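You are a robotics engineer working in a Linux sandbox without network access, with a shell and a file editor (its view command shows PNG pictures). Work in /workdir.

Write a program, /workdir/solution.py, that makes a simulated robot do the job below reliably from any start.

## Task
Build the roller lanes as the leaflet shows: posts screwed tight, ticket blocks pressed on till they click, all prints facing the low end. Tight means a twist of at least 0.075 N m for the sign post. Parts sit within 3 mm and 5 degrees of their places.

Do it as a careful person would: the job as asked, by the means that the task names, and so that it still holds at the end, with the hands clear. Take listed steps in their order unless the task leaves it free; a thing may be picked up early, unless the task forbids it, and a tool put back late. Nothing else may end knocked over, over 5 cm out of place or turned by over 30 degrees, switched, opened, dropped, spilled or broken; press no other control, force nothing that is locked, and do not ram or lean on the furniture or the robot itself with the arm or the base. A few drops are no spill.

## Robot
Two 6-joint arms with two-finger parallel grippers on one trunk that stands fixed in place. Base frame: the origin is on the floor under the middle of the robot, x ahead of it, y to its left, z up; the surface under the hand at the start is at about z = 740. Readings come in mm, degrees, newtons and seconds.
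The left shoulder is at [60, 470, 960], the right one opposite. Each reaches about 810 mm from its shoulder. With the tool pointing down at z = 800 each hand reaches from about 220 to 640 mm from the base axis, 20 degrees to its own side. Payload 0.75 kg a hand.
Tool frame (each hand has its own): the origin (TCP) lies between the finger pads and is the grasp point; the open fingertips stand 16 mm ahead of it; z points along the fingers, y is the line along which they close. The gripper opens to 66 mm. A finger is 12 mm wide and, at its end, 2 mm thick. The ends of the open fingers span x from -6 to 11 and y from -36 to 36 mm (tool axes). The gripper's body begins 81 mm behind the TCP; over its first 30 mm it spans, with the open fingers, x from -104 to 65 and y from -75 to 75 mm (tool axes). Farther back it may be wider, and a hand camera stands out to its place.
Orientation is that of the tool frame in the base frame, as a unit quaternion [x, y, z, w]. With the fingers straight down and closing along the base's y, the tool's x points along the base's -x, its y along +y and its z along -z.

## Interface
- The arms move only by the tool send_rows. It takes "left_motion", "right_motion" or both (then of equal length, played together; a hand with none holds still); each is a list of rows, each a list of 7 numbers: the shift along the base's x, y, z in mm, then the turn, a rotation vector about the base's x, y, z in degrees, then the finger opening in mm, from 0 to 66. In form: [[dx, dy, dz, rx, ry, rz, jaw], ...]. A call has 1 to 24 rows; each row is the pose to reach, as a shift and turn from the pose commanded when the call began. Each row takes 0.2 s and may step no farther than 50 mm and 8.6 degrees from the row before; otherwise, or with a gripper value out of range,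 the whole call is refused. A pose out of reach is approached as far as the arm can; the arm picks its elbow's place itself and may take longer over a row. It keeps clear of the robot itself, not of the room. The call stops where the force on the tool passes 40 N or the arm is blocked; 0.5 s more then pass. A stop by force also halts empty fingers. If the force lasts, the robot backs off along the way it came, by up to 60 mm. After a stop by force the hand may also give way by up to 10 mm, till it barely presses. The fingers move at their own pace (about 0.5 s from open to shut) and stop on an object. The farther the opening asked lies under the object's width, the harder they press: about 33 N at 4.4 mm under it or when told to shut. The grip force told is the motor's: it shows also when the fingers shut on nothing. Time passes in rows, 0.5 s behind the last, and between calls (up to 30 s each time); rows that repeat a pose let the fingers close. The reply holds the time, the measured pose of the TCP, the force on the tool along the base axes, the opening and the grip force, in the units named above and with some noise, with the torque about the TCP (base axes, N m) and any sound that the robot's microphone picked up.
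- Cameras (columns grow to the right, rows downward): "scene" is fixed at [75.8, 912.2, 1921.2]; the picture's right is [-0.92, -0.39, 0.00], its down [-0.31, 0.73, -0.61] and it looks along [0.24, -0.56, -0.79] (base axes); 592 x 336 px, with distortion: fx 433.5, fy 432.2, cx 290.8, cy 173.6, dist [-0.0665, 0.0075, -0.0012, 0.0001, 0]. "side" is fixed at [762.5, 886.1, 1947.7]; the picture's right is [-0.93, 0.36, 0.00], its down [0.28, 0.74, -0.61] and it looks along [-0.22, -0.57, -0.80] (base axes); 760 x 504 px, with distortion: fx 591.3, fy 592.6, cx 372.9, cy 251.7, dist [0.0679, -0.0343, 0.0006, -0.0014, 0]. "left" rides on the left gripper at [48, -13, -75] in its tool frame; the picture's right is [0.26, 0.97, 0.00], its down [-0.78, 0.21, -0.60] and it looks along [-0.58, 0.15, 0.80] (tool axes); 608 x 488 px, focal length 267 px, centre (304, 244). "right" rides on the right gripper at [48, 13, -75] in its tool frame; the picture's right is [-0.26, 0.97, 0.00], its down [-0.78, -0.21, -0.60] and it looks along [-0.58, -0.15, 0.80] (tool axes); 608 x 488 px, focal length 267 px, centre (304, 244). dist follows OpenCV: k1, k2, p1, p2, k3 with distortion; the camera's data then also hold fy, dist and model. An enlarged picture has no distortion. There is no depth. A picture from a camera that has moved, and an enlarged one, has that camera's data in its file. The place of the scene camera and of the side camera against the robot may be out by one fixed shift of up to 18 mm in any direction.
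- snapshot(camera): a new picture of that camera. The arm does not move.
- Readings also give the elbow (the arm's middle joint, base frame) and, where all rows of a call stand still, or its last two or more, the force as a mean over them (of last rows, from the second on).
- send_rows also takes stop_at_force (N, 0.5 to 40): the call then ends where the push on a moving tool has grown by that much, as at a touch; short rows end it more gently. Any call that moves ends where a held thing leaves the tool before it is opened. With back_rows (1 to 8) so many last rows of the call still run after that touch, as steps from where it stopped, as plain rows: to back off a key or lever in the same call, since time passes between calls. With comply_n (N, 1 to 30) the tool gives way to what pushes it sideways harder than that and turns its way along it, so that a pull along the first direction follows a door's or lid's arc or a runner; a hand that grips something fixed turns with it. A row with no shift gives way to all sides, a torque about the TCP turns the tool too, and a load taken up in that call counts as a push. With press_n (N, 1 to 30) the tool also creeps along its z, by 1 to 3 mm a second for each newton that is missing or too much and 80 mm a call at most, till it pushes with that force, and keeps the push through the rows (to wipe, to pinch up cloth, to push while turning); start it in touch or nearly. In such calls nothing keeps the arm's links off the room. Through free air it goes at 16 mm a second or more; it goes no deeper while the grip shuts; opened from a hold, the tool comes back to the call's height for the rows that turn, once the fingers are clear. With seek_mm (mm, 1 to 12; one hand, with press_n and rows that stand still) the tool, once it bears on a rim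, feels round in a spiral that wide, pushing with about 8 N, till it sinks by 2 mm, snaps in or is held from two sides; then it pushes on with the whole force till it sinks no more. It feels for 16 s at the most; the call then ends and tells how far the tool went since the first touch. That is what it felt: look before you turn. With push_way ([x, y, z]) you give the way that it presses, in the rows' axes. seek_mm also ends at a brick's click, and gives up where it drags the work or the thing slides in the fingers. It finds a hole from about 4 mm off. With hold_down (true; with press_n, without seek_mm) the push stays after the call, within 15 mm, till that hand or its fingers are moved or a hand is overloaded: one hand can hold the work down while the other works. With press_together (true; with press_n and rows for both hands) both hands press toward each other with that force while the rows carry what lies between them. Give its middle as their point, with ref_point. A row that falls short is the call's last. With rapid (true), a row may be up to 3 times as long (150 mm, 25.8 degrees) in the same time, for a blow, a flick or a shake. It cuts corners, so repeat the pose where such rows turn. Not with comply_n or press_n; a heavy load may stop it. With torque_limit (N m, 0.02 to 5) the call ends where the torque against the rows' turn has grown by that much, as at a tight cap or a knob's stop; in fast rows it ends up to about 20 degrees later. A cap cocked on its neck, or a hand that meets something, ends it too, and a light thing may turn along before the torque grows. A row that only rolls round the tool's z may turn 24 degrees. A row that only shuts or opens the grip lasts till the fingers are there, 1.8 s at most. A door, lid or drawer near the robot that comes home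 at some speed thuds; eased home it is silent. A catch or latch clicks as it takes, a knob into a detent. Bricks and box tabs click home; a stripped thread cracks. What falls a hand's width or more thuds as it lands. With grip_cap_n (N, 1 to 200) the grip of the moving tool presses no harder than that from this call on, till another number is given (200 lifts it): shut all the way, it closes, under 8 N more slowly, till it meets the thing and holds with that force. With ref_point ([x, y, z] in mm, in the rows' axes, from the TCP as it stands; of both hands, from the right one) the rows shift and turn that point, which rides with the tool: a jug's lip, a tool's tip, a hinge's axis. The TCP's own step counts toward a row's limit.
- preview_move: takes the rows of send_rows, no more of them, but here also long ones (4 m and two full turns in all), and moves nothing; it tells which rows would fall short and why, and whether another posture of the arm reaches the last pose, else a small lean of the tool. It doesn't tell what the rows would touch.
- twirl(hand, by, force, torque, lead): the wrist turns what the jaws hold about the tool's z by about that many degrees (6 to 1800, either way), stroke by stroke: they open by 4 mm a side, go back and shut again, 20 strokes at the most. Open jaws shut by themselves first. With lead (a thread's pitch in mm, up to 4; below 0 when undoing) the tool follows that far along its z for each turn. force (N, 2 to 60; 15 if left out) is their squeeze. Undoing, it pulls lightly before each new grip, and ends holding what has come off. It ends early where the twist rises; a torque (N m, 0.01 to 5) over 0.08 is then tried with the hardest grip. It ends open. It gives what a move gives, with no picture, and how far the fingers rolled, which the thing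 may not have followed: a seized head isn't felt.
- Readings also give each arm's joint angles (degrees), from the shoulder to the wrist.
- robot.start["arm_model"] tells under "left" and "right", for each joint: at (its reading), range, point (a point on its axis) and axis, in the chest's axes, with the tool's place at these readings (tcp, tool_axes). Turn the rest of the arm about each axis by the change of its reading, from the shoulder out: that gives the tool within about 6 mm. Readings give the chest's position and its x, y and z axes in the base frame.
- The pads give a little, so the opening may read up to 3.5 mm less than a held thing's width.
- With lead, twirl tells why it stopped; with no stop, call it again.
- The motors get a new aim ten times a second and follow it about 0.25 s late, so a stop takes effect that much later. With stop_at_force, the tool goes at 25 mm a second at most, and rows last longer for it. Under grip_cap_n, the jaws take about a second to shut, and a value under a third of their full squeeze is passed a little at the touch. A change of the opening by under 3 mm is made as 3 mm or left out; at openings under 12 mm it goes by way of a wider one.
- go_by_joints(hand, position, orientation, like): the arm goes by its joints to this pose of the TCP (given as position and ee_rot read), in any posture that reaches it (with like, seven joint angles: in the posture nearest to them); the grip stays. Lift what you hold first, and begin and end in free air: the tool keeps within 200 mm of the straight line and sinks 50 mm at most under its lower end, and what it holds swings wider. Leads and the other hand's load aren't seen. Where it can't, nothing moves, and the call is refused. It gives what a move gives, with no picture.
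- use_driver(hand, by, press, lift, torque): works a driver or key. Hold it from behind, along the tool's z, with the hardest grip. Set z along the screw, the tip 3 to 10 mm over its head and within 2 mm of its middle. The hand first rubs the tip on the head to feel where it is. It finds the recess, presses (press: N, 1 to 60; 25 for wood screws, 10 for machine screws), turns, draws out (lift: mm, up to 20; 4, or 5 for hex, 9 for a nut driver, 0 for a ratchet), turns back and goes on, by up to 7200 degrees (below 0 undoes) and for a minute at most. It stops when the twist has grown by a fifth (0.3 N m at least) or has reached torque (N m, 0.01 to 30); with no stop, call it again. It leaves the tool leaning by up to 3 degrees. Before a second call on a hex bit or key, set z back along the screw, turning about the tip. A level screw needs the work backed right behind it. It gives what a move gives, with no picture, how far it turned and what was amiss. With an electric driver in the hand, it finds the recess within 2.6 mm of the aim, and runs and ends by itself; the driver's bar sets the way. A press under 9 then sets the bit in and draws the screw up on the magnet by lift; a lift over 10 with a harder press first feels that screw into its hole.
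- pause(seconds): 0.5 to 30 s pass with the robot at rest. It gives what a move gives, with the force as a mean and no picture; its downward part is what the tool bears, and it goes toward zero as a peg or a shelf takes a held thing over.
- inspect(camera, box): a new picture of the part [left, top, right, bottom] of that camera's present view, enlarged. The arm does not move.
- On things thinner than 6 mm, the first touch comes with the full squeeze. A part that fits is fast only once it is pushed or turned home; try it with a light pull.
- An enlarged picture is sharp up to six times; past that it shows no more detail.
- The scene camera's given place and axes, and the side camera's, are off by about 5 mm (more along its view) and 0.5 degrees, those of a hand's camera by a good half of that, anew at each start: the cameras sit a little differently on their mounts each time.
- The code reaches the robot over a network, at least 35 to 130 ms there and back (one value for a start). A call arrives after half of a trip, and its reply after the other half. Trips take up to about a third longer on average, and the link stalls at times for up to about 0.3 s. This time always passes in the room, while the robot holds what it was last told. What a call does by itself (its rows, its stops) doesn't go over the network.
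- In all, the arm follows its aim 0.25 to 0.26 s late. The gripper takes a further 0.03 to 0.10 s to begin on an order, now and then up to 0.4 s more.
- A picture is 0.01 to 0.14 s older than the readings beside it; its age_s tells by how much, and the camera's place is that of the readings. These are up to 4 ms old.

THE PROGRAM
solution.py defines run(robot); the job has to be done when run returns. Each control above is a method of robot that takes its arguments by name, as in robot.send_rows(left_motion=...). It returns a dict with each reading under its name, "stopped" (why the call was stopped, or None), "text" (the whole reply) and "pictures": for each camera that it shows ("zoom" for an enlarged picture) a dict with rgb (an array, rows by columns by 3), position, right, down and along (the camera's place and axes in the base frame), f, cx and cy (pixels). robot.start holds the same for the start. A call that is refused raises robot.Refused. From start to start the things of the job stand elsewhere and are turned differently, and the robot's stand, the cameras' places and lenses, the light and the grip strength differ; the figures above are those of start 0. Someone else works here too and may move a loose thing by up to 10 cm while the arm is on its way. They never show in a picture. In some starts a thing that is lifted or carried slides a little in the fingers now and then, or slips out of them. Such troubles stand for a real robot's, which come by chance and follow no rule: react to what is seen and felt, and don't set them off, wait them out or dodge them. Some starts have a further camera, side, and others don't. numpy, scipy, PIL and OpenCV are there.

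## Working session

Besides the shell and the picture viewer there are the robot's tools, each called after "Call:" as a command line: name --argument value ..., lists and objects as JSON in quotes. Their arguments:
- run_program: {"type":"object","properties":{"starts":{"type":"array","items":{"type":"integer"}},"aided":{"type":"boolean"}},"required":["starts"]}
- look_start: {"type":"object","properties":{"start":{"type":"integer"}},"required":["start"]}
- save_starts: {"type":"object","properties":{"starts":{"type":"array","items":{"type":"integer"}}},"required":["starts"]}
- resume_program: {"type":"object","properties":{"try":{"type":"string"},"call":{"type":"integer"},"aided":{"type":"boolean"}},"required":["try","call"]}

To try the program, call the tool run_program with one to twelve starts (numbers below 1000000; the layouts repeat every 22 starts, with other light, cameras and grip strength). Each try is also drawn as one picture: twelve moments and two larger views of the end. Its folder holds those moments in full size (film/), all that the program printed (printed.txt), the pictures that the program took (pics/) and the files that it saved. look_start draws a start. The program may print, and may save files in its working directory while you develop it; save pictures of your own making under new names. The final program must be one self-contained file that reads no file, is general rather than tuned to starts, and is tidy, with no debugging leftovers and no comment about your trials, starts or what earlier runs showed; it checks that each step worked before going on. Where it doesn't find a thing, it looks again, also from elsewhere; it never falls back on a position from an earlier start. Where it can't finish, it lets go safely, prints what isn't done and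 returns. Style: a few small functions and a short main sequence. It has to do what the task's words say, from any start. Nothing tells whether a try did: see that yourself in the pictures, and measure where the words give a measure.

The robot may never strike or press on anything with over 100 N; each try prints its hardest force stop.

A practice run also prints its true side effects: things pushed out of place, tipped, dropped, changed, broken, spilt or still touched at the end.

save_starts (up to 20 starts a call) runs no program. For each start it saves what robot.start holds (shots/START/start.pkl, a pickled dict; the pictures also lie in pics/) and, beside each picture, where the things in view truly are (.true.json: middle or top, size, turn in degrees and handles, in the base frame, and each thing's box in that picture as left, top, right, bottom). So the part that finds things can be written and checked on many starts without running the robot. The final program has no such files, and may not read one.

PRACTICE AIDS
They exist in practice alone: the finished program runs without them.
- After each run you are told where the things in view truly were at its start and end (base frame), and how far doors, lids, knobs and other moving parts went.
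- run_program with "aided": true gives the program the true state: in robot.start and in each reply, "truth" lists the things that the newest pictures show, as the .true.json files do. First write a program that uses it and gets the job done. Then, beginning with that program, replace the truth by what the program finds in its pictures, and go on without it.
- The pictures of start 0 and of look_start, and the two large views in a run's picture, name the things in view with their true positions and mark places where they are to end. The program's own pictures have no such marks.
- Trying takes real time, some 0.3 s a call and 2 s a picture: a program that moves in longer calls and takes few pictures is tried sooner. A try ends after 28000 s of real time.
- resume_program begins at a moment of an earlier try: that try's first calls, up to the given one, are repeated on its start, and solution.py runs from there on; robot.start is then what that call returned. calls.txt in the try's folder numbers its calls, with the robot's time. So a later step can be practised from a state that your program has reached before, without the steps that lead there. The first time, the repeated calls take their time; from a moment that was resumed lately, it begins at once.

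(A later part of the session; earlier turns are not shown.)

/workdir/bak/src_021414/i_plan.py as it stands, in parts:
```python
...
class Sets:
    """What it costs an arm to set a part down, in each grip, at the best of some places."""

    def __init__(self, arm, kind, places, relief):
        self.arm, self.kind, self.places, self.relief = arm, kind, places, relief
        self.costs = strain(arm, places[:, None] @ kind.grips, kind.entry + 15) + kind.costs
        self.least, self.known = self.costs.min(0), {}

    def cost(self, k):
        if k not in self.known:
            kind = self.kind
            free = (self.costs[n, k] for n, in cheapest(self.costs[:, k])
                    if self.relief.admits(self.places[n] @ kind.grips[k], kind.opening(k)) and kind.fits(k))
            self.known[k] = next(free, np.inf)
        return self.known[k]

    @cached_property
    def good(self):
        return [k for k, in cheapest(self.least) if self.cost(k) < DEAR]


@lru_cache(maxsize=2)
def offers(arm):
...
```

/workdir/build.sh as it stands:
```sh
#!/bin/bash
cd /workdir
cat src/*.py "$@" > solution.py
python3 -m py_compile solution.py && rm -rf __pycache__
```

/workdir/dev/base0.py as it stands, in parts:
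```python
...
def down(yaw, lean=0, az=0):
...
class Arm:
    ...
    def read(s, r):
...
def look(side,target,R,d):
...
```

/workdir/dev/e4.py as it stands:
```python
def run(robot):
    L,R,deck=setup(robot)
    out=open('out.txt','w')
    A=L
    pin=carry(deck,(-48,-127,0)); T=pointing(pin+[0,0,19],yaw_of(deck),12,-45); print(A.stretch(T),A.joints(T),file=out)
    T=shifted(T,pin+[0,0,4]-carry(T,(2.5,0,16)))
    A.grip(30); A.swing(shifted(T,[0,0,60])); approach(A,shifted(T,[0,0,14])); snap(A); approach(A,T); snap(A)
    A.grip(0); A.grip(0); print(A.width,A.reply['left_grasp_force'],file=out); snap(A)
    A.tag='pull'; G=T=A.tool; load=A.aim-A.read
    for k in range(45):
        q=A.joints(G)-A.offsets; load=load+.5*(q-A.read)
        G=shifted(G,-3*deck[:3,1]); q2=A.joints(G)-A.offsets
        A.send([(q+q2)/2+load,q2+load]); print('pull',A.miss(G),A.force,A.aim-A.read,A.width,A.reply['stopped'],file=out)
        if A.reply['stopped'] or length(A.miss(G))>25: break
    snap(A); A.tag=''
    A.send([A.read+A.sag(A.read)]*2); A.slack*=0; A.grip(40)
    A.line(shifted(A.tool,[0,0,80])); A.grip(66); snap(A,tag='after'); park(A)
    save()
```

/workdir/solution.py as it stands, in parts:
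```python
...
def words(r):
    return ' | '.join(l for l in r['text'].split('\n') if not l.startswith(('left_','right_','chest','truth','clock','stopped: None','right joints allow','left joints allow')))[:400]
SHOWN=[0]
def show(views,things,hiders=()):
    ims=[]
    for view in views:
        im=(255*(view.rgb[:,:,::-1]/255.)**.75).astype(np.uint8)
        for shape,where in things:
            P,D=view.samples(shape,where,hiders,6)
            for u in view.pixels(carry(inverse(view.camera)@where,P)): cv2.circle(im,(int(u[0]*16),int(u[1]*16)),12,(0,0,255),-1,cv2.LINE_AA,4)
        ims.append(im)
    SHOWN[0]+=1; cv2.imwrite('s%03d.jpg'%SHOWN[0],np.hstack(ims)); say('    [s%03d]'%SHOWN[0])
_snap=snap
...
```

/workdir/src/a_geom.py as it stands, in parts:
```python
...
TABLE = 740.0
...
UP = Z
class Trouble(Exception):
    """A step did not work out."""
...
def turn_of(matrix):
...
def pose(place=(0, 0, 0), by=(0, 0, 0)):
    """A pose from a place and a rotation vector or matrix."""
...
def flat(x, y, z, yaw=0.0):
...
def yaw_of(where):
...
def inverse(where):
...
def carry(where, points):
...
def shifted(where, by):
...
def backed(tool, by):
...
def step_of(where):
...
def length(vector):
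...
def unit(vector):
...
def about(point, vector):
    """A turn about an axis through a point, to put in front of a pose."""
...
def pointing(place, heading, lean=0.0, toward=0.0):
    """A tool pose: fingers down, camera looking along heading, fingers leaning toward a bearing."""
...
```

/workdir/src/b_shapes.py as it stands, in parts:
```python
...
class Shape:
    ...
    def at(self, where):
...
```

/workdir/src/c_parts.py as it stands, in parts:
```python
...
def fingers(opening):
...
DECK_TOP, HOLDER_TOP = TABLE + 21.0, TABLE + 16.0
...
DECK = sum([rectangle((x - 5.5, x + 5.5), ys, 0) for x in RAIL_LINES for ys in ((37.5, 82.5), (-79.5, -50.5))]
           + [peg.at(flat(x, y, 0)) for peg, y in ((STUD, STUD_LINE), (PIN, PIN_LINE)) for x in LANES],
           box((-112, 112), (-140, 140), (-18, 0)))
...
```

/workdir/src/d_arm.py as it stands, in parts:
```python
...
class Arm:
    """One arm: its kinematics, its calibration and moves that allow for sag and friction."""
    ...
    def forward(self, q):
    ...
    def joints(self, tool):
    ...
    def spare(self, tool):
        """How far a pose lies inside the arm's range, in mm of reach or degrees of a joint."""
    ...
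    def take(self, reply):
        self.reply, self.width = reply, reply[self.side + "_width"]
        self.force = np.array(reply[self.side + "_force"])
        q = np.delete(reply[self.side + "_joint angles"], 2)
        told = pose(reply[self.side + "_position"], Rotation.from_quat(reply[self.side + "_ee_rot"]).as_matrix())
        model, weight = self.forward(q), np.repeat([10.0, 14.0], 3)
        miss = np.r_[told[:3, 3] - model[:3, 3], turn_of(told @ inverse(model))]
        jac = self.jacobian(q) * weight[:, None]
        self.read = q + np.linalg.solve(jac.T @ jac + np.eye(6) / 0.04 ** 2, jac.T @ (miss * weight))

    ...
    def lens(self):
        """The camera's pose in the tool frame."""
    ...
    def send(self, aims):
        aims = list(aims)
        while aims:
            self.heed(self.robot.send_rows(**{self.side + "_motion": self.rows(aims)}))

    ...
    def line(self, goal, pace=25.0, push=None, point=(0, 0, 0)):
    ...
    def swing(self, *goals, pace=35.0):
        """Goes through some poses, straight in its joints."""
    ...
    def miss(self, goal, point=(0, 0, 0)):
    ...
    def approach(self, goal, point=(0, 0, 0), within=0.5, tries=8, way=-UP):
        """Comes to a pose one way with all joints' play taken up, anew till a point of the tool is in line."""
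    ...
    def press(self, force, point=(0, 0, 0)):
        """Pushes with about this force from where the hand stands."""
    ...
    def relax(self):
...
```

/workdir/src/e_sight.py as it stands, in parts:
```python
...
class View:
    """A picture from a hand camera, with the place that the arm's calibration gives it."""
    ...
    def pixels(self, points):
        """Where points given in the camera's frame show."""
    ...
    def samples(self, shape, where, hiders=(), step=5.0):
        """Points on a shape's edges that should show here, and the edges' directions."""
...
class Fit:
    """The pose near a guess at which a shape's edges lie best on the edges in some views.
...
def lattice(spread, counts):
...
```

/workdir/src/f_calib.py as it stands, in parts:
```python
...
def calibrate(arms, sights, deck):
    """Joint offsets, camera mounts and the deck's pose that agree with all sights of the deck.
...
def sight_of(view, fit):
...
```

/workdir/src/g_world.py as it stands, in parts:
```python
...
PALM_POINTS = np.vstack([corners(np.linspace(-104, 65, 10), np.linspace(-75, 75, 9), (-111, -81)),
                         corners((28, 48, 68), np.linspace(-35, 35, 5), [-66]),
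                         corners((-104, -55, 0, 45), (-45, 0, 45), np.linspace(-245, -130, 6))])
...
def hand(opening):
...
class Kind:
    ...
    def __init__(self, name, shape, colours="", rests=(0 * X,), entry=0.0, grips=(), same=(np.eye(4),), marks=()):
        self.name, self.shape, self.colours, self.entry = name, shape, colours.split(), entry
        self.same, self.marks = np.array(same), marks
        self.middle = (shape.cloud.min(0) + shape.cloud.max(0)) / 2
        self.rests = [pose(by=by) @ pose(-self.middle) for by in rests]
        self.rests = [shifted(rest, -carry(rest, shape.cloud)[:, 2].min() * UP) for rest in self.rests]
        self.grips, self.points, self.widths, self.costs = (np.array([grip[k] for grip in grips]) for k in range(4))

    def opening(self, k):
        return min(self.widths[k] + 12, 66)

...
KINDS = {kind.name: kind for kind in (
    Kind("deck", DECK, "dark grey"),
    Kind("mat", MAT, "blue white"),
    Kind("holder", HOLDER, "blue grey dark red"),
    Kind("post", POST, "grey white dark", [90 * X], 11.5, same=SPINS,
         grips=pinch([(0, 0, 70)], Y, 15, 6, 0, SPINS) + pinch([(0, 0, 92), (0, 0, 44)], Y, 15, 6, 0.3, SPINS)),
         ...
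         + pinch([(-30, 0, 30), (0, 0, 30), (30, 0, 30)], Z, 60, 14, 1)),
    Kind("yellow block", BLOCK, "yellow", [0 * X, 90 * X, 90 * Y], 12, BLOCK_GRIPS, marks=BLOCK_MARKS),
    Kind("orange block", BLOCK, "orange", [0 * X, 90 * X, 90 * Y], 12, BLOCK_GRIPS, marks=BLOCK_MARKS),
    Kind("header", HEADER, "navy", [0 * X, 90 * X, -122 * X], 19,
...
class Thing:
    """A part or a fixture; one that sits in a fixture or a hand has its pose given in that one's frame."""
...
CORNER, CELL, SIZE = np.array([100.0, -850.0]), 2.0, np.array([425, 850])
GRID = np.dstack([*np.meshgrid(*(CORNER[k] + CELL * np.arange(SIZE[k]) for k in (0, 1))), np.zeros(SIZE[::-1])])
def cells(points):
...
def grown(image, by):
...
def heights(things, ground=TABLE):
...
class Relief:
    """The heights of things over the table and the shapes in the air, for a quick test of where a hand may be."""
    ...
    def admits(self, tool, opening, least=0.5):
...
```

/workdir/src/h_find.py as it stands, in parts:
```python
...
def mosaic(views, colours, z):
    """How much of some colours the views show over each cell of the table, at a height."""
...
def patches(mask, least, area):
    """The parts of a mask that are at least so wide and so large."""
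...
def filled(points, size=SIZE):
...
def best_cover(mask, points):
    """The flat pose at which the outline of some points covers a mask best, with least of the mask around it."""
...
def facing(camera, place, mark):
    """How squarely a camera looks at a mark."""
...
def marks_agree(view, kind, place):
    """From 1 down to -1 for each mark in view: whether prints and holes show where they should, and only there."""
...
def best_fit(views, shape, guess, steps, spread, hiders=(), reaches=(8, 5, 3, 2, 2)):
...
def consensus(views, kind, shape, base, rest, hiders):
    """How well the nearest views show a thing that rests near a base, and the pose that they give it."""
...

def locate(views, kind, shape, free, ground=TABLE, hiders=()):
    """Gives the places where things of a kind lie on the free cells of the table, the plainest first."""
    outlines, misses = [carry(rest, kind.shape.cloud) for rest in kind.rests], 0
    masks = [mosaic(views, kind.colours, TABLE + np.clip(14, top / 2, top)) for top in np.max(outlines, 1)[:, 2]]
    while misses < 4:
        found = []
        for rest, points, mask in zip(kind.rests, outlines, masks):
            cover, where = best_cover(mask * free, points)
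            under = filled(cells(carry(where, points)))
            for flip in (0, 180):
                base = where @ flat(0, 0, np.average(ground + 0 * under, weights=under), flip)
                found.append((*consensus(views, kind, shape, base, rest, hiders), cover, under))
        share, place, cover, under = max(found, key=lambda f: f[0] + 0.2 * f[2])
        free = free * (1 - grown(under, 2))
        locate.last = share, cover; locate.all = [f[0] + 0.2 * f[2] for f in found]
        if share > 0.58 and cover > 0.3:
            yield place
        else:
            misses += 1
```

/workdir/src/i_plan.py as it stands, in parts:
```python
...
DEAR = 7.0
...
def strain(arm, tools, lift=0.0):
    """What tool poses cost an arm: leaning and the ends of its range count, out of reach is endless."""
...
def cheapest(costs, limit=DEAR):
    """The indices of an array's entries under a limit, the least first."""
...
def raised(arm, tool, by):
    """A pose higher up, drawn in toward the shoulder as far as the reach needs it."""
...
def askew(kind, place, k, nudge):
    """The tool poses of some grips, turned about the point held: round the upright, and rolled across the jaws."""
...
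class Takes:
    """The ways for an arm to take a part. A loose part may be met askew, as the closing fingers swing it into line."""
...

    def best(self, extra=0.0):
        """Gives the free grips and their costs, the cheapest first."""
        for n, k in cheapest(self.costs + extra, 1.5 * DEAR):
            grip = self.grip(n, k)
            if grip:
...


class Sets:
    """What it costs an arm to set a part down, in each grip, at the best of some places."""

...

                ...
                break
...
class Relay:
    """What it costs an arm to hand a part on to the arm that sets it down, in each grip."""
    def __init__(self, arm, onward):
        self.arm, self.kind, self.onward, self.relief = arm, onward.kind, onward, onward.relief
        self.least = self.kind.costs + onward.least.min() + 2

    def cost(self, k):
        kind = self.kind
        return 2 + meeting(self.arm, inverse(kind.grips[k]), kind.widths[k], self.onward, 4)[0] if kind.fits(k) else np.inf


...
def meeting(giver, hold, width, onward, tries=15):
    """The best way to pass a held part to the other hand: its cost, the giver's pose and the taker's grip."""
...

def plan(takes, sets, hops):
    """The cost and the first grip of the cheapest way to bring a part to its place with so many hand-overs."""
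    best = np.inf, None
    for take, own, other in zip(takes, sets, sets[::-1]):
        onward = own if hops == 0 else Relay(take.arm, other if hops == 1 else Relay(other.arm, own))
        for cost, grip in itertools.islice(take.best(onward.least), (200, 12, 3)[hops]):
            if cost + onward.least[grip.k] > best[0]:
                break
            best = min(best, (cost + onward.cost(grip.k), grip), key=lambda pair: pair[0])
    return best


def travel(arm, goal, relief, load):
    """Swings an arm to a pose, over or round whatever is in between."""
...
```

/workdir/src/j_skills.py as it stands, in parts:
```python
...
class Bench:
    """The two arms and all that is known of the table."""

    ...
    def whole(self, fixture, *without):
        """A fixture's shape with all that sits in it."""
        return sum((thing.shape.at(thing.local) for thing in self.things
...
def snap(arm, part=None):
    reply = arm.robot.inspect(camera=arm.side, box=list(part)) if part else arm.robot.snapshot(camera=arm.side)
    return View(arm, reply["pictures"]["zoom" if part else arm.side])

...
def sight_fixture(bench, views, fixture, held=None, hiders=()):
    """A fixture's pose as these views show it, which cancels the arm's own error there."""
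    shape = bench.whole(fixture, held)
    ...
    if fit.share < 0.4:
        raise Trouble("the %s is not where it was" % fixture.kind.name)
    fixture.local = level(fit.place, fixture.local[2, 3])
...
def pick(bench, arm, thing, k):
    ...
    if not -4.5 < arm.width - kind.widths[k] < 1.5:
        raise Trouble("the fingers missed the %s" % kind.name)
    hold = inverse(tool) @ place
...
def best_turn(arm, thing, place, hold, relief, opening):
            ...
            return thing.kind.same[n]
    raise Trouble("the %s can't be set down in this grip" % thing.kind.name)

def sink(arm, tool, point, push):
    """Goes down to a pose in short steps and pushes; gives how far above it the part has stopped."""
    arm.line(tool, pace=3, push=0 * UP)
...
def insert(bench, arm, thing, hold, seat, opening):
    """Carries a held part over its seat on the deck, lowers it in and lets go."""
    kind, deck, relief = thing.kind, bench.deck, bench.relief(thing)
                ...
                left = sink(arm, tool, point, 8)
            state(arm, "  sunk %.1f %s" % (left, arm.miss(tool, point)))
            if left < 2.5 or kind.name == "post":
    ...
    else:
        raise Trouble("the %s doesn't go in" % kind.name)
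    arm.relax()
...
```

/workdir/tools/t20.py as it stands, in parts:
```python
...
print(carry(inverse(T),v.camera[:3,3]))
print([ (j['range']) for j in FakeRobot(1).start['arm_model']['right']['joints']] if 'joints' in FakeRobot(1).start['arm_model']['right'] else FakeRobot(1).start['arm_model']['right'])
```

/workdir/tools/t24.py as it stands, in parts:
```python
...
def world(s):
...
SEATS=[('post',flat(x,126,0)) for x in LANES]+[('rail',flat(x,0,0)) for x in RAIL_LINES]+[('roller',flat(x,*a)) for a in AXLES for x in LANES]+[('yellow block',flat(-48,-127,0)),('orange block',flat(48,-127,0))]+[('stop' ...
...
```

```bash
cd /workdir && python3 - <<'EOF'
p='src/h_find.py'; s=open(p).read()
a=s.index('def locate(')
s=s[:a]+'''def locate(views, kind, shape, count, free, ground, hiders):
    """The places of so many things of a kind on the free cells of the table, or of as many as show."""
    outlines, places = [carry(rest, kind.shape.cloud) for rest in kind.rests], []
    masks = [mosaic(views, kind.colours, TABLE + np.clip(14, top / 2, top)) for top in np.max(outlines, 1)[:, 2]]
    for _ in range(count + 3):
        found = []
        for rest, points, mask in zip(kind.rests, outlines, masks):
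            cover, where = best_cover(mask * free, points)
            under = filled(cells(carry(where, points)))
            for flip in (0, 180) * (cover > 0.3):
                base = where @ flat(0, 0, np.average(ground, weights=under), flip)
                share, place = consensus(views, kind, shape, base, rest, hiders)
                found.append((share + 0.2 * cover - kind.unusual * (rest is not kind.rests[0]), place, under))
        if not found or sum(score > 0.88 for score, _ in places) == count:
            break
        score, place, under = max(found, key=lambda f: f[0])
        free = free * (1 - grown(under, 2))
        places.append((score, place))
    say("  locate", kind.name, np.array([score for score, _ in places]))
    return [place for score, place in sorted(places, key=lambda p: -p[0])[:count] if score > 0.68]
'''
open(p,'w').write(s)
p='src/g_world.py'; s=open(p).read()
s=s.replace("        self.same, self.marks = np.array(same), marks\n","        self.same, self.marks, self.unusual = np.array(same), marks, 0.25 * (name == \"header\")\n")
open(p,'w').write(s)
EOF
cat > src/j_bench.py <<'EOF'


# ---------------------------------------------------------------- knowing the table

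STOCK = ([("rail", flat(x, 0, 0)) for x in (0, 50, 100)] + [("post", flat(x, 40, 0)) for x in (160, 215)]
         + [("stop", flat(185, y, -12)) for y in (-35, -85)])
COUNTS = {"deck": 1, "mat": 1, "holder": 1, "yellow block": 1, "orange block": 1, "header": 1, "roller": 8}
SURVEY = [(270, 430, 0), (420, 430, 0), (500, 420, 22), (480, 150, 22), (410, 160, 0), (270, 150, 0)]


class Bench:
    """The two arms and all that is known of the table."""

    def __init__(self, robot):
        self.robot, self.arms = robot, [Arm(robot, "left"), Arm(robot, "right")]
        self.things, self.ground, self.table = [], TABLE, None

    def other(self, arm):
        return self.arms[arm is self.arms[0]]

    def all(self, name):
        return [thing for thing in self.things if thing.kind.name == name]

    def one(self, name):
        for thing in self.all(name):
            return thing
        raise Trouble("the %s is not to be seen" % name)

    def held(self, arm):
        return next((thing for thing in self.things if thing.fixture is arm), None)

    def lying(self, *without):
        return [thing for thing in self.things if thing not in without and thing.fixture not in (*self.arms, *without)]

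    def relief(self, *without):
        return Relief(self.lying(*without), self.ground)

    def hiders(self, near, *without):
        return [(thing.shape, thing.place) for thing in self.lying(*without) if length(thing.middle - near) < 200]

    def whole(self, fixture, *without):
        """A fixture's shape with all that sits in it."""
        return sum((thing.shape.at(thing.local) for thing in self.things
                    if thing.fixture is fixture and thing not in without), fixture.shape)

    def go(self, arm, goal):
        other, load = self.other(arm), self.held(arm)
        aloft = [(hand(round(other.width)), other.tool)] + [(t.shape, t.place) for t in self.things if t.fixture is other]
        travel(arm, goal, Relief(self.lying(), self.ground, aloft),
               carry(load.local, load.shape.cloud) if load else np.empty((0, 3)))

    def park(self, arm):
        home = pointing((280, arm.sign * 470, 1060), 0)
        if length(arm.miss(home)) > 30:
            self.go(arm, home)


def snap(arm, part=None):
    reply = arm.robot.inspect(camera=arm.side, box=list(part)) if part else arm.robot.snapshot(camera=arm.side)
    return View(arm, reply["pictures"]["zoom" if part else arm.side])


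def level(where, z):
    return flat(*where[:2, 3], z, yaw_of(where))


def viewpoint(arm, target, heading, lean, toward, distance):
    """A tool pose whose camera sees a target over the finger tips."""
    tool = pointing((0, 0, 0), heading, lean, toward)
    return shifted(tool, target - tool[:3, :3] @ (arm.lens[:3, 3] + distance * unit([-0.32, 0.08 * arm.sign, 1])))


def tour(bench, poses):
    """Pictures from some poses for each arm, while the other one keeps away."""
    views = []
    for arm in bench.arms:
        bench.park(bench.other(arm))
        for tool in poses(arm):
            bench.go(arm, tool)
            views.append(snap(arm))
    return views


def overview(bench):
    return tour(bench, lambda arm: [raised(arm, pointing((x, arm.sign * y, 1090), 0, lean), 0) for x, y, lean in SURVEY])


def table_in(views):
    """The cells that show wood, and those of the whole table top."""
    wood = mosaic(views, ["wood"], TABLE) > 0.5
    return wood, filled(np.argwhere(patches(wood, 14, 16000))[:, ::-1])


def round_about(arm, deck):
    """Ten unlike poses from which an arm's camera sees the deck."""
    draws = np.random.default_rng(2).uniform((-50, -50, -200, 0, -110, 230), (50, 50, 70, 35, 20, 400), (1500, 6))
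    tools = (viewpoint(arm, deck[:3, 3] + (x, y, 0), arm.sign * heading, lean, arm.sign * toward, distance)
             for x, y, heading, lean, toward, distance in draws)
    tools = itertools.islice((tool for tool in tools if tool[2, 3] > 930 and tool[0, 3] < 600 and arm.spare(tool) > 8), 10)
    return sorted(tools, key=lambda tool: arm.joints(tool)[5])


def learn_arms(bench, views):
    """Calibrates both arms on the deck, which some first views show."""
    outline = carry(KINDS["deck"].rests[0], DECK.cloud)
    deck = level(best_cover(mosaic(views, KINDS["deck"].colours, DECK_TOP) * table_in(views)[1], outline)[1], DECK_TOP)
    views, free = tour(bench, lambda arm: round_about(arm, deck)), (20, 20, 20, 5, 5, 5)
    for steps in (lattice((48, 48, 0, 0, 0, 8), (29, 29, 1, 1, 1, 5)), lattice((12, 12, 0, 0, 0, 2), (9, 9, 1, 1, 1, 3))):
        fits = [best_fit([view], DECK, deck, steps, free, reaches=(16, 10, 6, 4, 3, 2, 2)) for view in views]
        turned = [Fit([view], DECK, fit.place @ flat(0, 0, 0, 180), free, (4, 3, 2)) for view, fit in zip(views, fits)]
        say("  flip", sum(fit.count for fit in fits), sum(fit.count for fit in turned), np.array([fit.share for fit in fits]))
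        if sum(fit.count for fit in turned) > sum(fit.count for fit in fits):
            fits, deck = turned, deck @ flat(0, 0, 0, 180)
        sights = [sight_of(view, fit) for view, fit in zip(views, fits) if fit.share > 0.6]
        if min(sum(view.arm is arm for view, _, _ in sights) for arm in bench.arms) < 3:
            raise Trouble("the deck is not to be seen")
        deck, misses = calibrate(bench.arms, sights, deck)
        say("  calibrated", misses)


def take_stock(bench, views):
    """Finds the fixtures, the loose parts and, as rising ground, whatever else stands on the table."""
    wood, bench.table = table_in(views)
    free, ground = bench.table, heights([])
    bench.things = [thing for thing in bench.things if thing.fixture or thing.kind.name in ("deck", "holder")]
    for name, count in COUNTS.items():
        kind, known = KINDS[name], bench.all(name)
        if name == "yellow block":
            strange = patches(free * ~wood * (grown(ground, 10) == TABLE), 60, 20000)
            bench.ground = TABLE + 2 * CELL * cv2.distanceTransform(strange, cv2.DIST_L2, 3)
            free = bench.table * (1 - grown(strange, 6))
        if name in ("deck", "holder"):
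            find_fixture(bench, views, kind, free * (ground == TABLE))
        elif count > len(known):
            taken = heights([thing for thing in bench.lying() if thing.kind.name != "mat"]) > TABLE
            hiders = [(thing.shape, thing.place) for thing in bench.lying()]
            bench.things += [Thing(kind, place)
                             for place in locate(views, kind, kind.shape, count - len(known), free * ~taken, ground, hiders)]
        if name in ("deck", "mat", "holder"):
            ground = heights(bench.all(name), ground)


def find_fixture(bench, views, kind, free):
    if not bench.all(kind.name):
        bench.things.append(Thing(kind, np.eye(4)))
        bench.things += [Thing(KINDS[name], seat, bench.things[-1]) for name, seat in STOCK if kind.name == "holder"]
    fixture = bench.one(kind.name)
    places = locate(views, kind, bench.whole(fixture), 1, free, heights([]), ())
    if not places:
        raise Trouble("the %s is not to be seen" % kind.name)
    fixture.local = level(places[0], DECK_TOP if kind.name == "deck" else HOLDER_TOP)


def sight_fixture(bench, views, fixture, hiders=()):
    """A fixture's pose as these views show it, which cancels the arm's own error there."""
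    shape = bench.whole(fixture)
    fit = best_fit(views, shape, fixture.place, lattice((9, 9, 0, 0, 0, 2), (9, 9, 1, 1, 1, 3)),
                   (2, 2, 2, 0.6, 0.6, 0.8), hiders, (10, 6, 4, 3, 2))
    say("  fixture", fixture.kind.name, "%.2f" % fit.share, fit.count, step_of(inverse(fixture.place) @ fit.place), fit.doubt)
    show(views, [(shape, fit.place)], hiders)
    if fit.share < 0.4:
        raise Trouble("the %s is not where it was" % fixture.kind.name)
    fixture.local = level(fit.place, fixture.local[2, 3])
    return fit.place


def sight_part(views, thing, hiders, spread=(4, 4, 2.5, 1.5, 1.5, 4)):
    """The pose of a loose part, or of one in the other hand."""
    guess = flat(*thing.middle, yaw_of(thing.place))
    shape = thing.shape.at(inverse(guess) @ thing.place)
    fit = best_fit(views, shape, guess, lattice((10, 10, 0, 0, 0, 8), (11, 11, 1, 1, 1, 5)), spread, hiders)
    say("  part", thing.kind.name, "%.2f" % fit.share, fit.count, step_of(inverse(guess) @ fit.place), fit.doubt)
    show(views, [(shape, fit.place)], hiders)
    if fit.share < 0.4:
        raise Trouble("the %s is not where it was" % thing.kind.name)
    return fit.place @ inverse(guess) @ thing.place


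def sight_held(views, thing):
    """Finds where a part really sits in the fingers: it can slide along the pads and swing between them."""
    shape, tool = thing.shape.at(thing.local), views[0].tool
    fit = best_fit(views, shape, tool, lattice((10, 0, 6, 0, 14, 0), (17, 1, 7, 1, 23, 1)), (3, 0.6, 3, 0.8, 4, 0.8),
                   reaches=(10, 6, 4, 3, 2, 2))
    say("  held", thing.kind.name, "%.2f" % fit.share, fit.count, step_of(inverse(tool) @ fit.place), fit.doubt)
    show(views, [(shape, fit.place)])
    thing.local = inverse(tool) @ fit.place @ thing.local


def examine(bench, thing):
    """Reads from close by which way round a printed part lies."""
    kind, relief, looks = thing.kind, bench.relief(), []
    pairs = list(zip(kind.marks[::2], kind.marks[1::2]))
    for arm, heading, lean, toward in itertools.product(bench.arms, range(0, 360, 30), (0, 20, 40), range(0, 360, 45)):
        tool = viewpoint(arm, thing.middle, heading, lean, toward, 230)
        square = min(max(facing(tool @ arm.lens, thing.place, mark) for mark in pair) for pair in pairs)
        if square > 0.35 and arm.spare(tool) > 6 and relief.admits(tool, 66, 25):
            looks.append((min(square, 0.65) - strain(arm, tool) / 20, arm, tool))
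    for _, arm, tool in sorted(looks, key=lambda look: -look[0])[:30:10]:
        bench.park(bench.other(arm))
        bench.go(arm, tool)
        column, row = carry(inverse(arm.lens) @ inverse(arm.tool), thing.middle)[:2] * 267 / 220 + (304, 244)
        half = 30 + 1.2 * length(kind.shape.cloud - kind.middle).max()
        view = snap(arm, np.clip([column - half, row - half, column + half, row + half], 0, [608, 488] * 2).astype(int).tolist())
        place = sight_part([view], thing, bench.hiders(thing.middle, thing))
        pivot = np.mean([mark[0] for mark in kind.marks[:2]], 0)
        twins = [place @ about(pivot, by) for by in (0 * Z, 180 * Z, 180 * X, 180 * Y)[:2 * len(pairs)]]
        scores = [marks_agree(view, kind, twin) for twin in twins]
        say("  marks", np.array(scores))
        if max(scores) > len(pairs) - 0.5:
            thing.local, thing.examined = twins[np.argmax(scores)], True
            return
    raise Trouble("the print of the %s can't be made out" % kind.name)
EOF
cat > src/k_skills.py <<'EOF'


# ---------------------------------------------------------------- handling

BETWEEN = (152, 70, 456, 314)


def withdraw(arm):
    arm.line(backed(arm.tool, 20), pace=6)
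    arm.line(raised(arm, arm.tool, 50))


def close_on(arm, tool, opening, width, name):
    """Moves in along the fingers and shuts them on something of a known width."""
    arm.grip(opening)
    arm.line(backed(tool, 16), pace=15)
    arm.approach(backed(tool, 12), within=0.8, tries=4, way=tool[:3, 2])
    arm.line(tool, pace=5, push=0 * UP)
    say("  at grip", arm.miss(tool))
    if length(arm.miss(tool)) > 6:
        raise Trouble("something is in the way to the %s" % name)
    arm.grip(0)
    state(arm, "  shut")
    if not -4 < arm.width - width < 2.5:
        raise Trouble("the fingers missed the %s" % name)


def pick(bench, thing, grip):
    """Looks at a part, takes it and lifts it."""
    arm, kind, relief = grip.arm, thing.kind, bench.relief()
    hovers = (raised(arm, backed(askew(kind, thing.place, grip.k, grip.nudge), 55), up) for up in range(0, 200, 15))
    bench.park(bench.other(arm))
    arm.grip(66)
    bench.go(arm, next(tool for tool in hovers if relief.admits(tool, 66, 8)))
    if thing.fixture:
        place = sight_fixture(bench, [snap(arm)], thing.fixture) @ thing.local
    else:
        place = thing.local = sight_part([snap(arm)], thing, bench.hiders(thing.middle, thing))
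    close_on(arm, askew(kind, place, grip.k, grip.nudge), grip.opening, kind.widths[grip.k], kind.name)
    rise = kind.entry + 12 if thing.fixture else 12
    thing.local, thing.fixture = inverse(kind.grips[grip.k]) if grip.nudge.any() else inverse(arm.tool) @ place, arm
    arm.line(raised(arm, arm.tool, min(rise, 24)), pace=4)
    state(arm, "  lifted")
    arm.line(raised(arm, arm.tool, 40))
    if grip.nudge.any():
        sight_held([snap(arm)], thing)


def hand_over(bench, thing, offer, k, taker):
    giver, kind = thing.fixture, thing.kind
    bench.park(taker)
    bench.go(giver, offer)
    taker.grip(66)
    bench.go(taker, backed(thing.place @ kind.grips[k], 55))
    place = sight_part([snap(taker)], thing, [(hand(round(giver.width)), giver.tool)], (4, 4, 4, 3, 3, 3))
    close_on(taker, place @ kind.grips[k], kind.opening(k), kind.widths[k], kind.name)
    thing.local, thing.fixture = inverse(taker.tool) @ place, taker
    giver.grip(min(giver.width + 16, 66))
    giver.line(backed(giver.tool, 60), pace=10)
    state(taker, "  has it")
    bench.park(giver)


def best_place(arm, thing, places, relief):
    """Of some places for a held part, the one that suits the hand best, and its cost."""
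    tools = places @ inverse(thing.local)
    costs = strain(arm, tools, thing.kind.entry + 15)
    free = ((places[n], costs[n]) for n, in cheapest(costs) if relief.admits(tools[n], min(round(arm.width) + 10, 66), -1))
    return next(free, (None, np.inf))


def sink(arm, tool, point, push):
    """Goes down to a pose in short steps and pushes; gives how far above it the part has stopped."""
    arm.line(tool, pace=3, push=0 * UP)
    arm.press(-push * UP, point)
    return -arm.miss(tool, point)[2]


def insert(bench, thing, seat):
    """Carries a held part over its seat on the deck, lowers it in and lets go."""
    arm, kind, deck = thing.fixture, thing.kind, bench.one("deck")
    bench.go(arm, raised(arm, deck.place @ seat @ inverse(thing.local), kind.entry + 25))
    for attempt in range(5):
        views = [snap(arm, BETWEEN), snap(arm)]
        sight_held(views, thing)
        place = sight_fixture(bench, views[::-1], deck, [(thing.shape, thing.place)]) @ seat
        tool, point = place @ inverse(thing.local), thing.local[:3, 3]
        arm.line(shifted(tool, (kind.entry + 14) * UP))
        arm.approach(shifted(tool, (kind.entry + 3) * UP), point)
        say("  over", arm.miss(tool, point), turn_of(tool @ inverse(arm.tool)))
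        left = sink(arm, shifted(tool, (kind.entry - 6) * UP), point, 3) + kind.entry - 6
        say("  entered", left, arm.miss(tool, point), arm.force)
        if left < kind.entry - 3.5:
            if kind.name != "post":
                left = sink(arm, tool, point, 8)
            state(arm, "  sunk %.1f %s" % (left, arm.miss(tool, point)))
            if left < 2.5 or kind.name in ("post", "yellow block", "orange block"):
                break
        show([snap(arm)], [])
        arm.relax()
        arm.line(shifted(tool, (kind.entry + 12) * UP), pace=5)
    else:
        raise Trouble("the %s doesn't go in" % kind.name)
    thing.local, thing.fixture = seat, deck
    let_go(arm)


def let_go(arm):
    arm.relax()
    arm.grip(min(round(arm.width) + 13, 66))
    withdraw(arm)


def spare_places(bench, thing, arm, avoid):
    """Poses in which a part may be laid on the table, near an arm and well away from all else."""
    taken = (heights(bench.lying(thing), bench.ground) > TABLE) | (bench.table == 0) | (avoid > 0)
    room = CELL * cv2.distanceTransform(np.uint8(~taken), cv2.DIST_L2, 5)
    spots = GRID[::10, ::10][room[::10, ::10] > length(thing.shape.cloud - thing.kind.middle).max() + 20]
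    spots = spots[np.argsort(abs(length((spots - arm.shoulder)[:, :2]) - 400) + length((spots - thing.middle)[:, :2]) / 4)]
    return np.array([flat(*spot[:2], TABLE, yaw) for spot in spots[:30] for yaw in (0, 30, -30, 150, 180, 210)])


def put_aside(bench, thing, rest, avoid):
    """Lays a held part on a free spot of the table, the same side up as in a pose."""
    arm, middle = thing.fixture, carry(rest, thing.kind.middle)
    rest = inverse(flat(*middle[:2], carry(rest, thing.shape.cloud)[:, 2].min(), yaw_of(rest))) @ rest
    place, _ = best_place(arm, thing, spare_places(bench, thing, arm, avoid) @ rest, bench.relief())
    if place is None:
        raise Trouble("no room to lay the %s down" % thing.kind.name)
    tool = place @ inverse(thing.local)
    bench.go(arm, raised(arm, tool, 35))
    arm.line(shifted(tool, 8 * UP), pace=10)
    say("  laid", sink(arm, shifted(tool, -3 * UP), thing.local[:3, 3], 2))
    thing.local, thing.fixture = level(thing.place @ inverse(rest), TABLE) @ rest, None
    let_go(arm)


def choose(bench, things, sets):
    """The part that is easiest to bring to a place, and its first grip."""
    best = np.inf, None, None
    for nudged, hops in ((False, 0), (False, 1), (True, 0), (True, 1), (False, 2), (True, 2)):
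        for thing in things:
            if best[0] > 2.5 + 1.5 * nudged + 2 * hops:
                cost, grip = plan([Takes(arm, thing, bench.relief(thing), nudged) for arm in bench.arms], sets, hops)
                best = min(best, (cost, thing, grip), key=lambda way: way[0])
    if best[0] == np.inf:
        raise Trouble("the %s is out of reach" % things[0].kind.name)
    say("plan", best[1].kind.name, best[1].middle, "%.1f" % best[0], best[2].arm.side, best[2].nudge, step_of(best[1].kind.grips[best[2].k]))
    return best[1:]


def install(bench, name, seat):
    """Brings a part of a kind into a seat on the deck, by way of the other hand if need be."""
    kind, deck, relief = KINDS[name], bench.one("deck"), bench.relief()
    places = deck.place @ seat @ kind.same
    sets = [Sets(arm, kind, places, relief) for arm in bench.arms]
    things = [thing for thing in bench.all(name) if thing.fixture is not deck]
    thing = next((thing for thing in things if thing.fixture in bench.arms), None)
    if not thing:
        for unread in (thing for thing in things if not thing.examined):
            examine(bench, unread)
        thing, grip = choose(bench, things, sets)
        pick(bench, thing, grip)
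    for _ in range(3):
        arm = thing.fixture
        place, cost = best_place(arm, thing, places, relief)
        own, other = sets[::arm.sign]
        for onward in (other, Relay(other.arm, own)):
            passed = meeting(arm, thing.local, arm.width, onward) if cost > 3 else (np.inf,)
            if passed[0] + 2 < cost:
                break
        else:
            break
        say("hand over", cost, passed[0], step_of(passed[1]), step_of(kind.grips[passed[2]]))
        hand_over(bench, thing, *passed[1:], other.arm)
    if place is None:
        raise Trouble("the %s can't be set down in this grip" % name)
    say("insert", arm.side, "%.1f" % cost)
    insert(bench, thing, inverse(deck.place) @ place)
    return thing
EOF
mv src/j_skills.py bak/j_skills_old.py
cat > dev/common.py <<'EOF'
import pickle, time, os, traceback
np.set_printoptions(precision=2, suppress=True, linewidth=200)
LOG=[]
out=open('out.txt','w')
CALLS=[0]; T0=time.time()
def say(*a): print(*a,file=out,flush=True)
def slim(r): return {a:b for a,b in r.items() if a not in('pictures','truth','arm_model')}
def state(A,tag=''):
    r=A.reply; say(tag,'F',A.force,'M',r[A.side+'_torque'],'w',A.width,r[A.side+'_grasp_force'],r['stopped'] or '',words(r))
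def words(r):
    return ' | '.join(l for l in r['text'].split('\n') if not l.startswith(('left_','right_','chest','truth','clock','stopped: None','right joints allow','left joints allow')))[:400]
SHOWN=[0]
def show(views,things,hiders=()):
    ims=[]
    for view in views:
        im=(255*(view.rgb[:,:,::-1]/255.)**.75).astype(np.uint8)
        for shape,where in things:
            P,D=view.samples(shape,where,hiders,6)
            for u in view.pixels(carry(inverse(view.camera)@where,P)): cv2.circle(im,(int(u[0]*16),int(u[1]*16)),12,(0,0,255),-1,cv2.LINE_AA,4)
        ims.append(cv2.resize(im,(im.shape[1]*488//im.shape[0],488)))
    SHOWN[0]+=1; cv2.imwrite('s%03d.jpg'%SHOWN[0],np.hstack(ims)); say('    [s%03d]'%SHOWN[0])
_snap=snap
def snap(A,box=None,tag=''):
    v=_snap(A,box)
    LOG.append(dict(kind='pic',side=A.side,read=A.read.copy(),width=A.width,tag=tag,n=SHOWN[0]+1,pic=dict(rgb=v.rgb,f=v.focal,cx=v.centre[0]+.5,cy=v.centre[1]+.5,**dict(zip(('right','down','along','position'),(A.forward(A.read)@pose(A.mounts[-1][:3],A.mounts[-1][3:]))[:3].T))))); return v
START=os.getcwd().split('start')[-1]
class Spy:
    def __init__(s,robot): s.robot=robot; s.start=robot.start; s.Refused=robot.Refused; s.last=robot.start
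    def __getattr__(s,name):
        def call(**k):
            CALLS[0]+=1; r=s.last=getattr(s.robot,name)(**k); w=words(r)
            if name=='send_rows' and w: say('    <%d>'%CALLS[0],w)
            return r
        return call
def checkpoint(B,tag=''):
    robot=B.robot; say('== call',CALLS[0],'clock',robot.last['clock'],'real %.0f'%(time.time()-T0),tag); keep=[(A.reply,) for A in B.arms]
    B.robot=None
    for A in B.arms: A.robot=None; A.reply=None
    things=B.things; index=lambda f:None if f is None else f.side if isinstance(f,Arm) else things.index(f)
    d=dict(calls=CALLS[0],arms=[dict(A.__dict__) for A in B.arms],bench={k:v for k,v in B.__dict__.items() if k not in('arms','things')},things=[(t.kind.name,index(t.fixture),{k:v for k,v in t.__dict__.items() if k not in('kind','shape','fixture')}) for t in things])
    pickle.dump(d,open('/workdir/tmp/ck/%s_%.2f.pkl'%(START,robot.last['clock']),'wb')); pickle.dump(d,open('ck%04d.pkl'%CALLS[0],'wb'))
    B.robot=robot
    for A,(r,) in zip(B.arms,keep): A.robot=robot; A.reply=r
def restore(B,d):
    for A,own in zip(B.arms,d['arms']): A.__dict__.update({k:v for k,v in own.items() if k not in('robot','reply')})
    B.__dict__.update({k:v for k,v in d['bench'].items() if k!='robot'}); B.things=[Thing(KINDS[n],None) for n,_,_ in d['things']]
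    for t,(_,f,own) in zip(B.things,d['things']): t.__dict__.update(own); t.fixture=None if f is None else B.arms[f=='right'] if isinstance(f,str) else B.things[f]
    CALLS[0]=d['calls']
def setup(robot):
    B=Bench(robot); name='/workdir/tmp/ck/%s_%.2f.pkl'%(START,robot.start['clock'])
    if robot.start['clock']>0: restore(B,pickle.load(open(name,'rb'))); return B
    for A in B.arms: snap(A); A.swing(pointing((280,A.sign*470,1060),0))
    views=overview(B); learn_arms(B,views); take_stock(B,views); checkpoint(B,'stock')
    return B
_take=Arm.take
def take(self,reply):
    _take(self,reply)
    if hasattr(self,'aim'): LOG.append(dict(kind='take',side=self.side,aim=self.aim.copy(),read=self.read.copy(),r=slim(reply),call=CALLS[0]))
Arm.take=take
def run(robot):
    try: main(Spy(robot))
    except Exception: say(traceback.format_exc()); print(traceback.format_exc()[-300:])
    finally: pickle.dump(LOG,open('log.pkl','wb'))
EOF
mkdir -p tmp/ck; cat > dev/e13.py <<'EOF'
def main(robot):
    B=setup(robot)
    for t in B.things:
        if not t.fixture: say(t.kind.name,t.middle,round(yaw_of(t.place)),t.place[2,:3])
    install(B,'yellow block',flat(-48,-127,0)); checkpoint(B)
    install(B,'orange block',flat(48,-127,0)); checkpoint(B)
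EOF
./build.sh dev/common.py dev/e13.py
```

```text
(no output)
```

```bash
cd /workdir/tools && sed -i 's/^np.set_printoptions/say=show=state=lambda *a:None\nnp.set_printoptions/' off.py && cat > t36.py <<'EOF'
from t24 import *
import off
def trial(B,log):
    deck=B.one('deck'); order=lambda n:sorted([s for m,s in SEATS if m==n],key=lambda s:-(deck.place@s)[0,3])
    for name in dict(SEATS):
      for seat in order(name):
        kind=KINDS[name]; rel=B.relief(); places=deck.place@seat@kind.same; sets=[Sets(a,kind,places,rel) for a in B.arms]
        things=[t for t in B.all(name) if t.fixture is not deck]
        try:
            t,g=choose(B,things,sets); own=sets[g.arm.side=='right']; c=own.cost(g.k); tk=strain(g.arm,askew(kind,t.place,g.k,g.nudge)[None],10)[0]
            txt='%s%s%.0f%s'%(name[:2],g.arm.side[0].upper(),tk,'n%d,%d'%tuple(abs(g.nudge)) if g.nudge.any() else '')
            if c>4:
                m=meeting(g.arm,inverse(kind.grips[g.k]),kind.widths[g.k],sets[g.arm.side=='left']); 
                if m[0]+2<c: txt+='>'; c=sets[g.arm.side=='left'].cost(m[2])
            log.append(txt+'/%.0f'%c)
        except Trouble: t=things[0]; log.append(name[:2].upper()+'!!')
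        t.local,t.fixture=seat,deck
if __name__=='__main__':
  for s in map(int,sys.argv[1:]):
    B=world(s); B.ground=pickle.load(open(f'/workdir/tmp/world_{s}.pkl','rb'))['floor']; t0=time.time(); log=[]; trial(B,log)
    print(s,' '.join(log),'%.0fs'%(time.time()-t0),flush=True)
EOF
(OMP_NUM_THREADS=1 python3 t36.py 4 13 1 > /tmp/a.txt 2>&1 & OMP_NUM_THREADS=1 python3 t36.py 7 17 9 > /tmp/b.txt 2>&1; wait; cat /tmp/a.txt /tmp/b.txt)
```

```text
4 poR1/1 PO!! raR0/0 raR1/2 raR0>/2 roL0/1 roL0/0 roL1/0 roL1/0 roL0/0 roL0/0 roL0/1 roL0/0 yeL1>/1 orL0>/1 stR0/0 stR0/1 HE!! 4s
13 poR1/1 poR0/0 raR0/1 raR0/0 raR0/0 roL0/1 roL0>/1 roL0/1 roR2n45,8/1 roL0/1 roL0/2 roL0/0 roL1n0,8/2 yeL0>/1 orL0>/1 stR0/0 stR0/0 heR2/1 18s
1 poR0/0 poR0/0 raR0/0 raR0/0 raR0/0 roR1/0 roR1n0,8/0 roL1>/1 roL1/2 roR3n30,20/2 roL1/1 roL0>/1 roL1/1 YE!! OR!! stR0/0 stR0/0 heR1/0 38s
7 poR0/1 poR1/1 raR0/0 raR0/0 raR1/1 roR1/1 roL0/1 roL1/2 roL1/1 roL1/2 roL0/0 roL0/2 RO!! yeL1>/0 orL1>/1 stR0/0 stR0/0 heR1/1 2s
17 PO!! poR2/3 raR0>/3 raR0>/2 raR0/1 roL0/0 roL0/1 roL0/0 roL1/0 roL0/0 roL0/0 roL0/0 roL1n0,8/1 yeL0/inf OR!! stR1/2 stR0/1 heR2n45,32>/2 6s
9 poR2/4 poR1/1 raR0>/3 raR0/1 raR0/0 roL1/1 roL0/1 roL0/0 roL0/1 roL0/0 roL0/1 roL0/0 roL1/1 YE!! orL0>/1 stR0/1 stR0/0 HE!! 6s
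```

```bash
cd /workdir && python3 - <<'EOF'
p='src/g_world.py'; s=open(p).read()
s=s.replace('''    def opening(self, k):''','''    @cached_property
    def likeness(self):
        """For each grip a number that it shares with those that the part's symmetry makes the same."""
        return ((self.same[:, None] @ self.grips).reshape(len(self.same), -1, 16) @ np.sqrt(np.arange(2, 18))).min(0).round(3)

    def opening(self, k):''')
open(p,'w').write(s)
p='src/i_plan.py'; s=open(p).read()
s=s.replace('''        self.least = self.kind.costs + onward.least.min() + 2

    def cost(self, k):
        kind = self.kind
        return 2 + meeting(self.arm, inverse(kind.grips[k]), kind.widths[k], self.onward, 4)[0] if kind.fits(k) else np.inf
''','''        self.least, self.known = self.kind.costs + onward.least.min() + 2.5, {}

    def cost(self, k):
        kind = self.kind
        if kind.likeness[k] not in self.known and len(self.known) < 60 and kind.fits(k):
            self.known[kind.likeness[k]] = 2 + meeting(self.arm, inverse(kind.grips[k]), kind.widths[k], self.onward, 3)[0]
        return self.known.get(kind.likeness[k], np.inf)
''')
s=s.replace('''def plan(takes, sets, hops):
    """The cost and the first grip of the cheapest way to bring a part to its place with so many hand-overs."""
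    best = np.inf, None
    for take, own, other in zip(takes, sets, sets[::-1]):
        onward = own if hops == 0 else Relay(take.arm, other if hops == 1 else Relay(other.arm, own))
        for cost, grip in itertools.islice(take.best(onward.least), (200, 12, 3)[hops]):
            if cost + onward.least[grip.k] > best[0]:
                break
            best = min(best, (cost + onward.cost(grip.k), grip), key=lambda pair: pair[0])
    return best
''','''def plan(take, onward, limit):
    """The cost and the grip of the cheapest way under a limit to take a part and pass it on, or set it down."""
    best, floor = (limit, None), take.costs + onward.least
    for n, k in cheapest(floor, limit):
        if floor[n, k] > best[0] - 0.3:
            break
        grip = take.grip(n, k) if take.costs[n, k] + onward.least[k] < best[0] else None
        if grip and take.costs[n, k] + onward.cost(k) < best[0]:
            best = take.costs[n, k] + onward.cost(k), grip
    return best
''')
a=s.index("    def best(self, extra"); b=s.index("class Sets:")
s=s[:a].rstrip()+"\n\n\n"+s[b:]
open(p,'w').write(s)
p='src/k_skills.py'; s=open(p).read()
a=s.index('def choose('); b=s.index('def install(')
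s=s[:a]+'''def choose(bench, things, sets):
    """The part that is easiest to bring to a place, and its first grip."""
    ways, best = [sets], (2 * DEAR, None, None)
    for _ in range(2):
        ways.append([Relay(arm, onward) for arm, onward in zip(bench.arms, ways[-1][::-1])])
    for nudged, hops, enough in ((0, 0, 1.2), (0, 1, 3.5), (1, 0, 4), (1, 1, 6), (0, 2, 9), (1, 2, 12)):
        for thing, onward in itertools.product(things, ways[hops]):
            if best[0] > enough:
                cost, grip = plan(Takes(onward.arm, thing, bench.relief(thing), nudged), onward, best[0])
                best = (cost, thing, grip) if grip else best
    if not best[1]:
        raise Trouble("the %s is out of reach" % things[0].kind.name)
    say("plan", best[1].kind.name, best[1].middle, "%.1f" % best[0], best[2].arm.side, best[2].nudge, step_of(best[1].kind.grips[best[2].k]))
    return best[1:]


'''+s[b:]
open(p,'w').write(s)
EOF
cd tools; (OMP_NUM_THREADS=1 python3 t36.py 4 13 1 > /tmp/a.txt 2>&1 & OMP_NUM_THREADS=1 python3 t36.py 7 17 9 > /tmp/b.txt 2>&1; wait; cat /tmp/a.txt /tmp/b.txt)
```

```text
4 poR1/1 poR2>/1 raR0/0 raR1/2 raR1>/1 roL0/1 roL0/0 roL1/0 roL1/0 roL0/0 roL0/0 roL0/0 roL0/1 yeL1>/1 orL0>/1 stR0/0 stR0/1 heR3/inf 5s
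13 poR1/1 poR0/0 raR0/1 raR0/0 raR0/0 roL0/1 roL0>/1 roL0/1 roL0>/1 roL0/1 roL0/2 roL0/0 roL1n0,8/2 yeL0>/1 orL0>/1 stR0/0 stR0/0 heR2/1 8s
1 poR0/0 poR0/0 raR0/0 raR0/0 raR0/0 roR1/0 roR1n0,8/0 roL1>/1 roL1/2 roL1>/1 roL1/1 roL1>/1 roL1/1 YE!! OR!! stR0/0 stR0/0 heR1/0 12s
7 poR0/1 poR1/1 raR0/0 raR0/0 raR1/1 roR1/1 roL0/1 roL1/2 roL0/1 roL1/2 roL1/1 roL0/2 RO!! yeL1>/0 orL1>/1 stR0/0 stR0/0 heR1/1 2s
17 poR2>/1 poR2/3 raR1>/1 raR0>/2 raR0/1 roL0/0 roL0/1 roL0/0 roL0/0 roL0/0 roL0/0 roL1/0 roL1n0,8/1 yeL0/inf OR!! stR1/2 stR0/1 heR2n45,32>/2 7s
9 poR0>/2 poR1/1 raR1>/1 raR0/1 raR0/0 roL0/0 roL0/1 roL0/0 roL0/1 roL0/0 roL0/1 roL1/1 roL1/1 YE!! orL0>/1 stR0/1 stR0/0 HE!! 4s
```

```bash
cd /workdir/tools && cat > t37.py <<'EOF'
from t24 import *
from collections import Counter
def why(T,n,k):
    kind, place, nudge = T.thing.kind, T.thing.place, T.nudges[n]
    tool = askew(kind, place, k, nudge); opening = min(kind.opening(k) + 0.6 * abs(nudge[0]) + 0.4 * abs(nudge[1]) * (kind.name != "roller"), 66)
    r=T.relief
    if r.room(carry(tool,fingers(opening).cloud),False)<(-2.5 if n else .5): return 'fingers'
    if r.room(carry(tool,PALM_POINTS))<5: return 'palm'
    if not r.admits(backed(tool,20),opening): return 'backed'
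    if not kind.fits(k): return 'fits'
    return 'ok' if T.grip(n,k) else 'swing'
if __name__=='__main__':
 for s,name,far in ((1,'yellow block',0),(1,'orange block',0),(9,'yellow block',0),(17,'orange block',0),(7,'roller',1),(9,'header',0),(0,'header',0),(12,'header',0),(6,'header',0),(15,'orange block',0)):
    B=world(s); B.ground=pickle.load(open(f'/workdir/tmp/world_{s}.pkl','rb'))['floor']; t=max(B.all(name),key=lambda t:t.middle[0])
    for a in B.arms:
        T=Takes(a,t,B.relief(t),1); c=cheapest(T.costs,9)
        if c:
            w=[why(T,*i) for i in c]; ok=[i for i,x in zip(c,w) if x=='ok']
            print(s,name,t.middle,round(yaw_of(t.place)),a.side,'r%d'%length((t.middle-a.shoulder)[:2]),dict(Counter(w)),[(round(T.costs[i],1),T.nudges[i[0]].tolist(),t.kind.points[i[1]].tolist()) for i in ok[:2]])
EOF
python3 t37.py
```

```text
1 yellow block [ 643.1  -140.63  749.  ] -172 right r669 {'ok': 72, 'fingers': 1702, 'palm': 184, 'swing': 28} [(np.float64(1.4), [0, 0], [18, 0, 16]), (np.float64(1.9), [0, -8], [18, 0, 16])]
1 orange block [677.43 202.85 749.  ] 15 left r672 {'fingers': 1538, 'ok': 55, 'palm': 115, 'backed': 2, 'swing': 49} [(np.float64(2.3), [-15, 0], [-18, 0, 16]), (np.float64(2.4), [-15, 0], [-18, 0, 16])]
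9 yellow block [612.67  44.87 749.  ] -87 left r697 {'fingers': 708, 'palm': 4} []
17 orange block [652.55  49.6  749.  ] 132 left r726 {'fingers': 65, 'palm': 6} []
7 roller [655. -91. 751.] -43 right r705 {'fingers': 580, 'palm': 7} []
12 header [ 759. -295.  765.] 88 right r720 {'swing': 12, 'palm': 19} []
6 header [ 707. -177.  765.] 123 right r710 {'palm': 46, 'backed': 3, 'swing': 6} []
15 orange block [583.57  90.79 749.  ] -174 left r646 {'fingers': 2608, 'ok': 91, 'palm': 103, 'swing': 71} [(np.float64(1.9), [0, 8], [0, 0, 16]), (np.float64(1.9), [0, 0], [0, 0, 16])]
```

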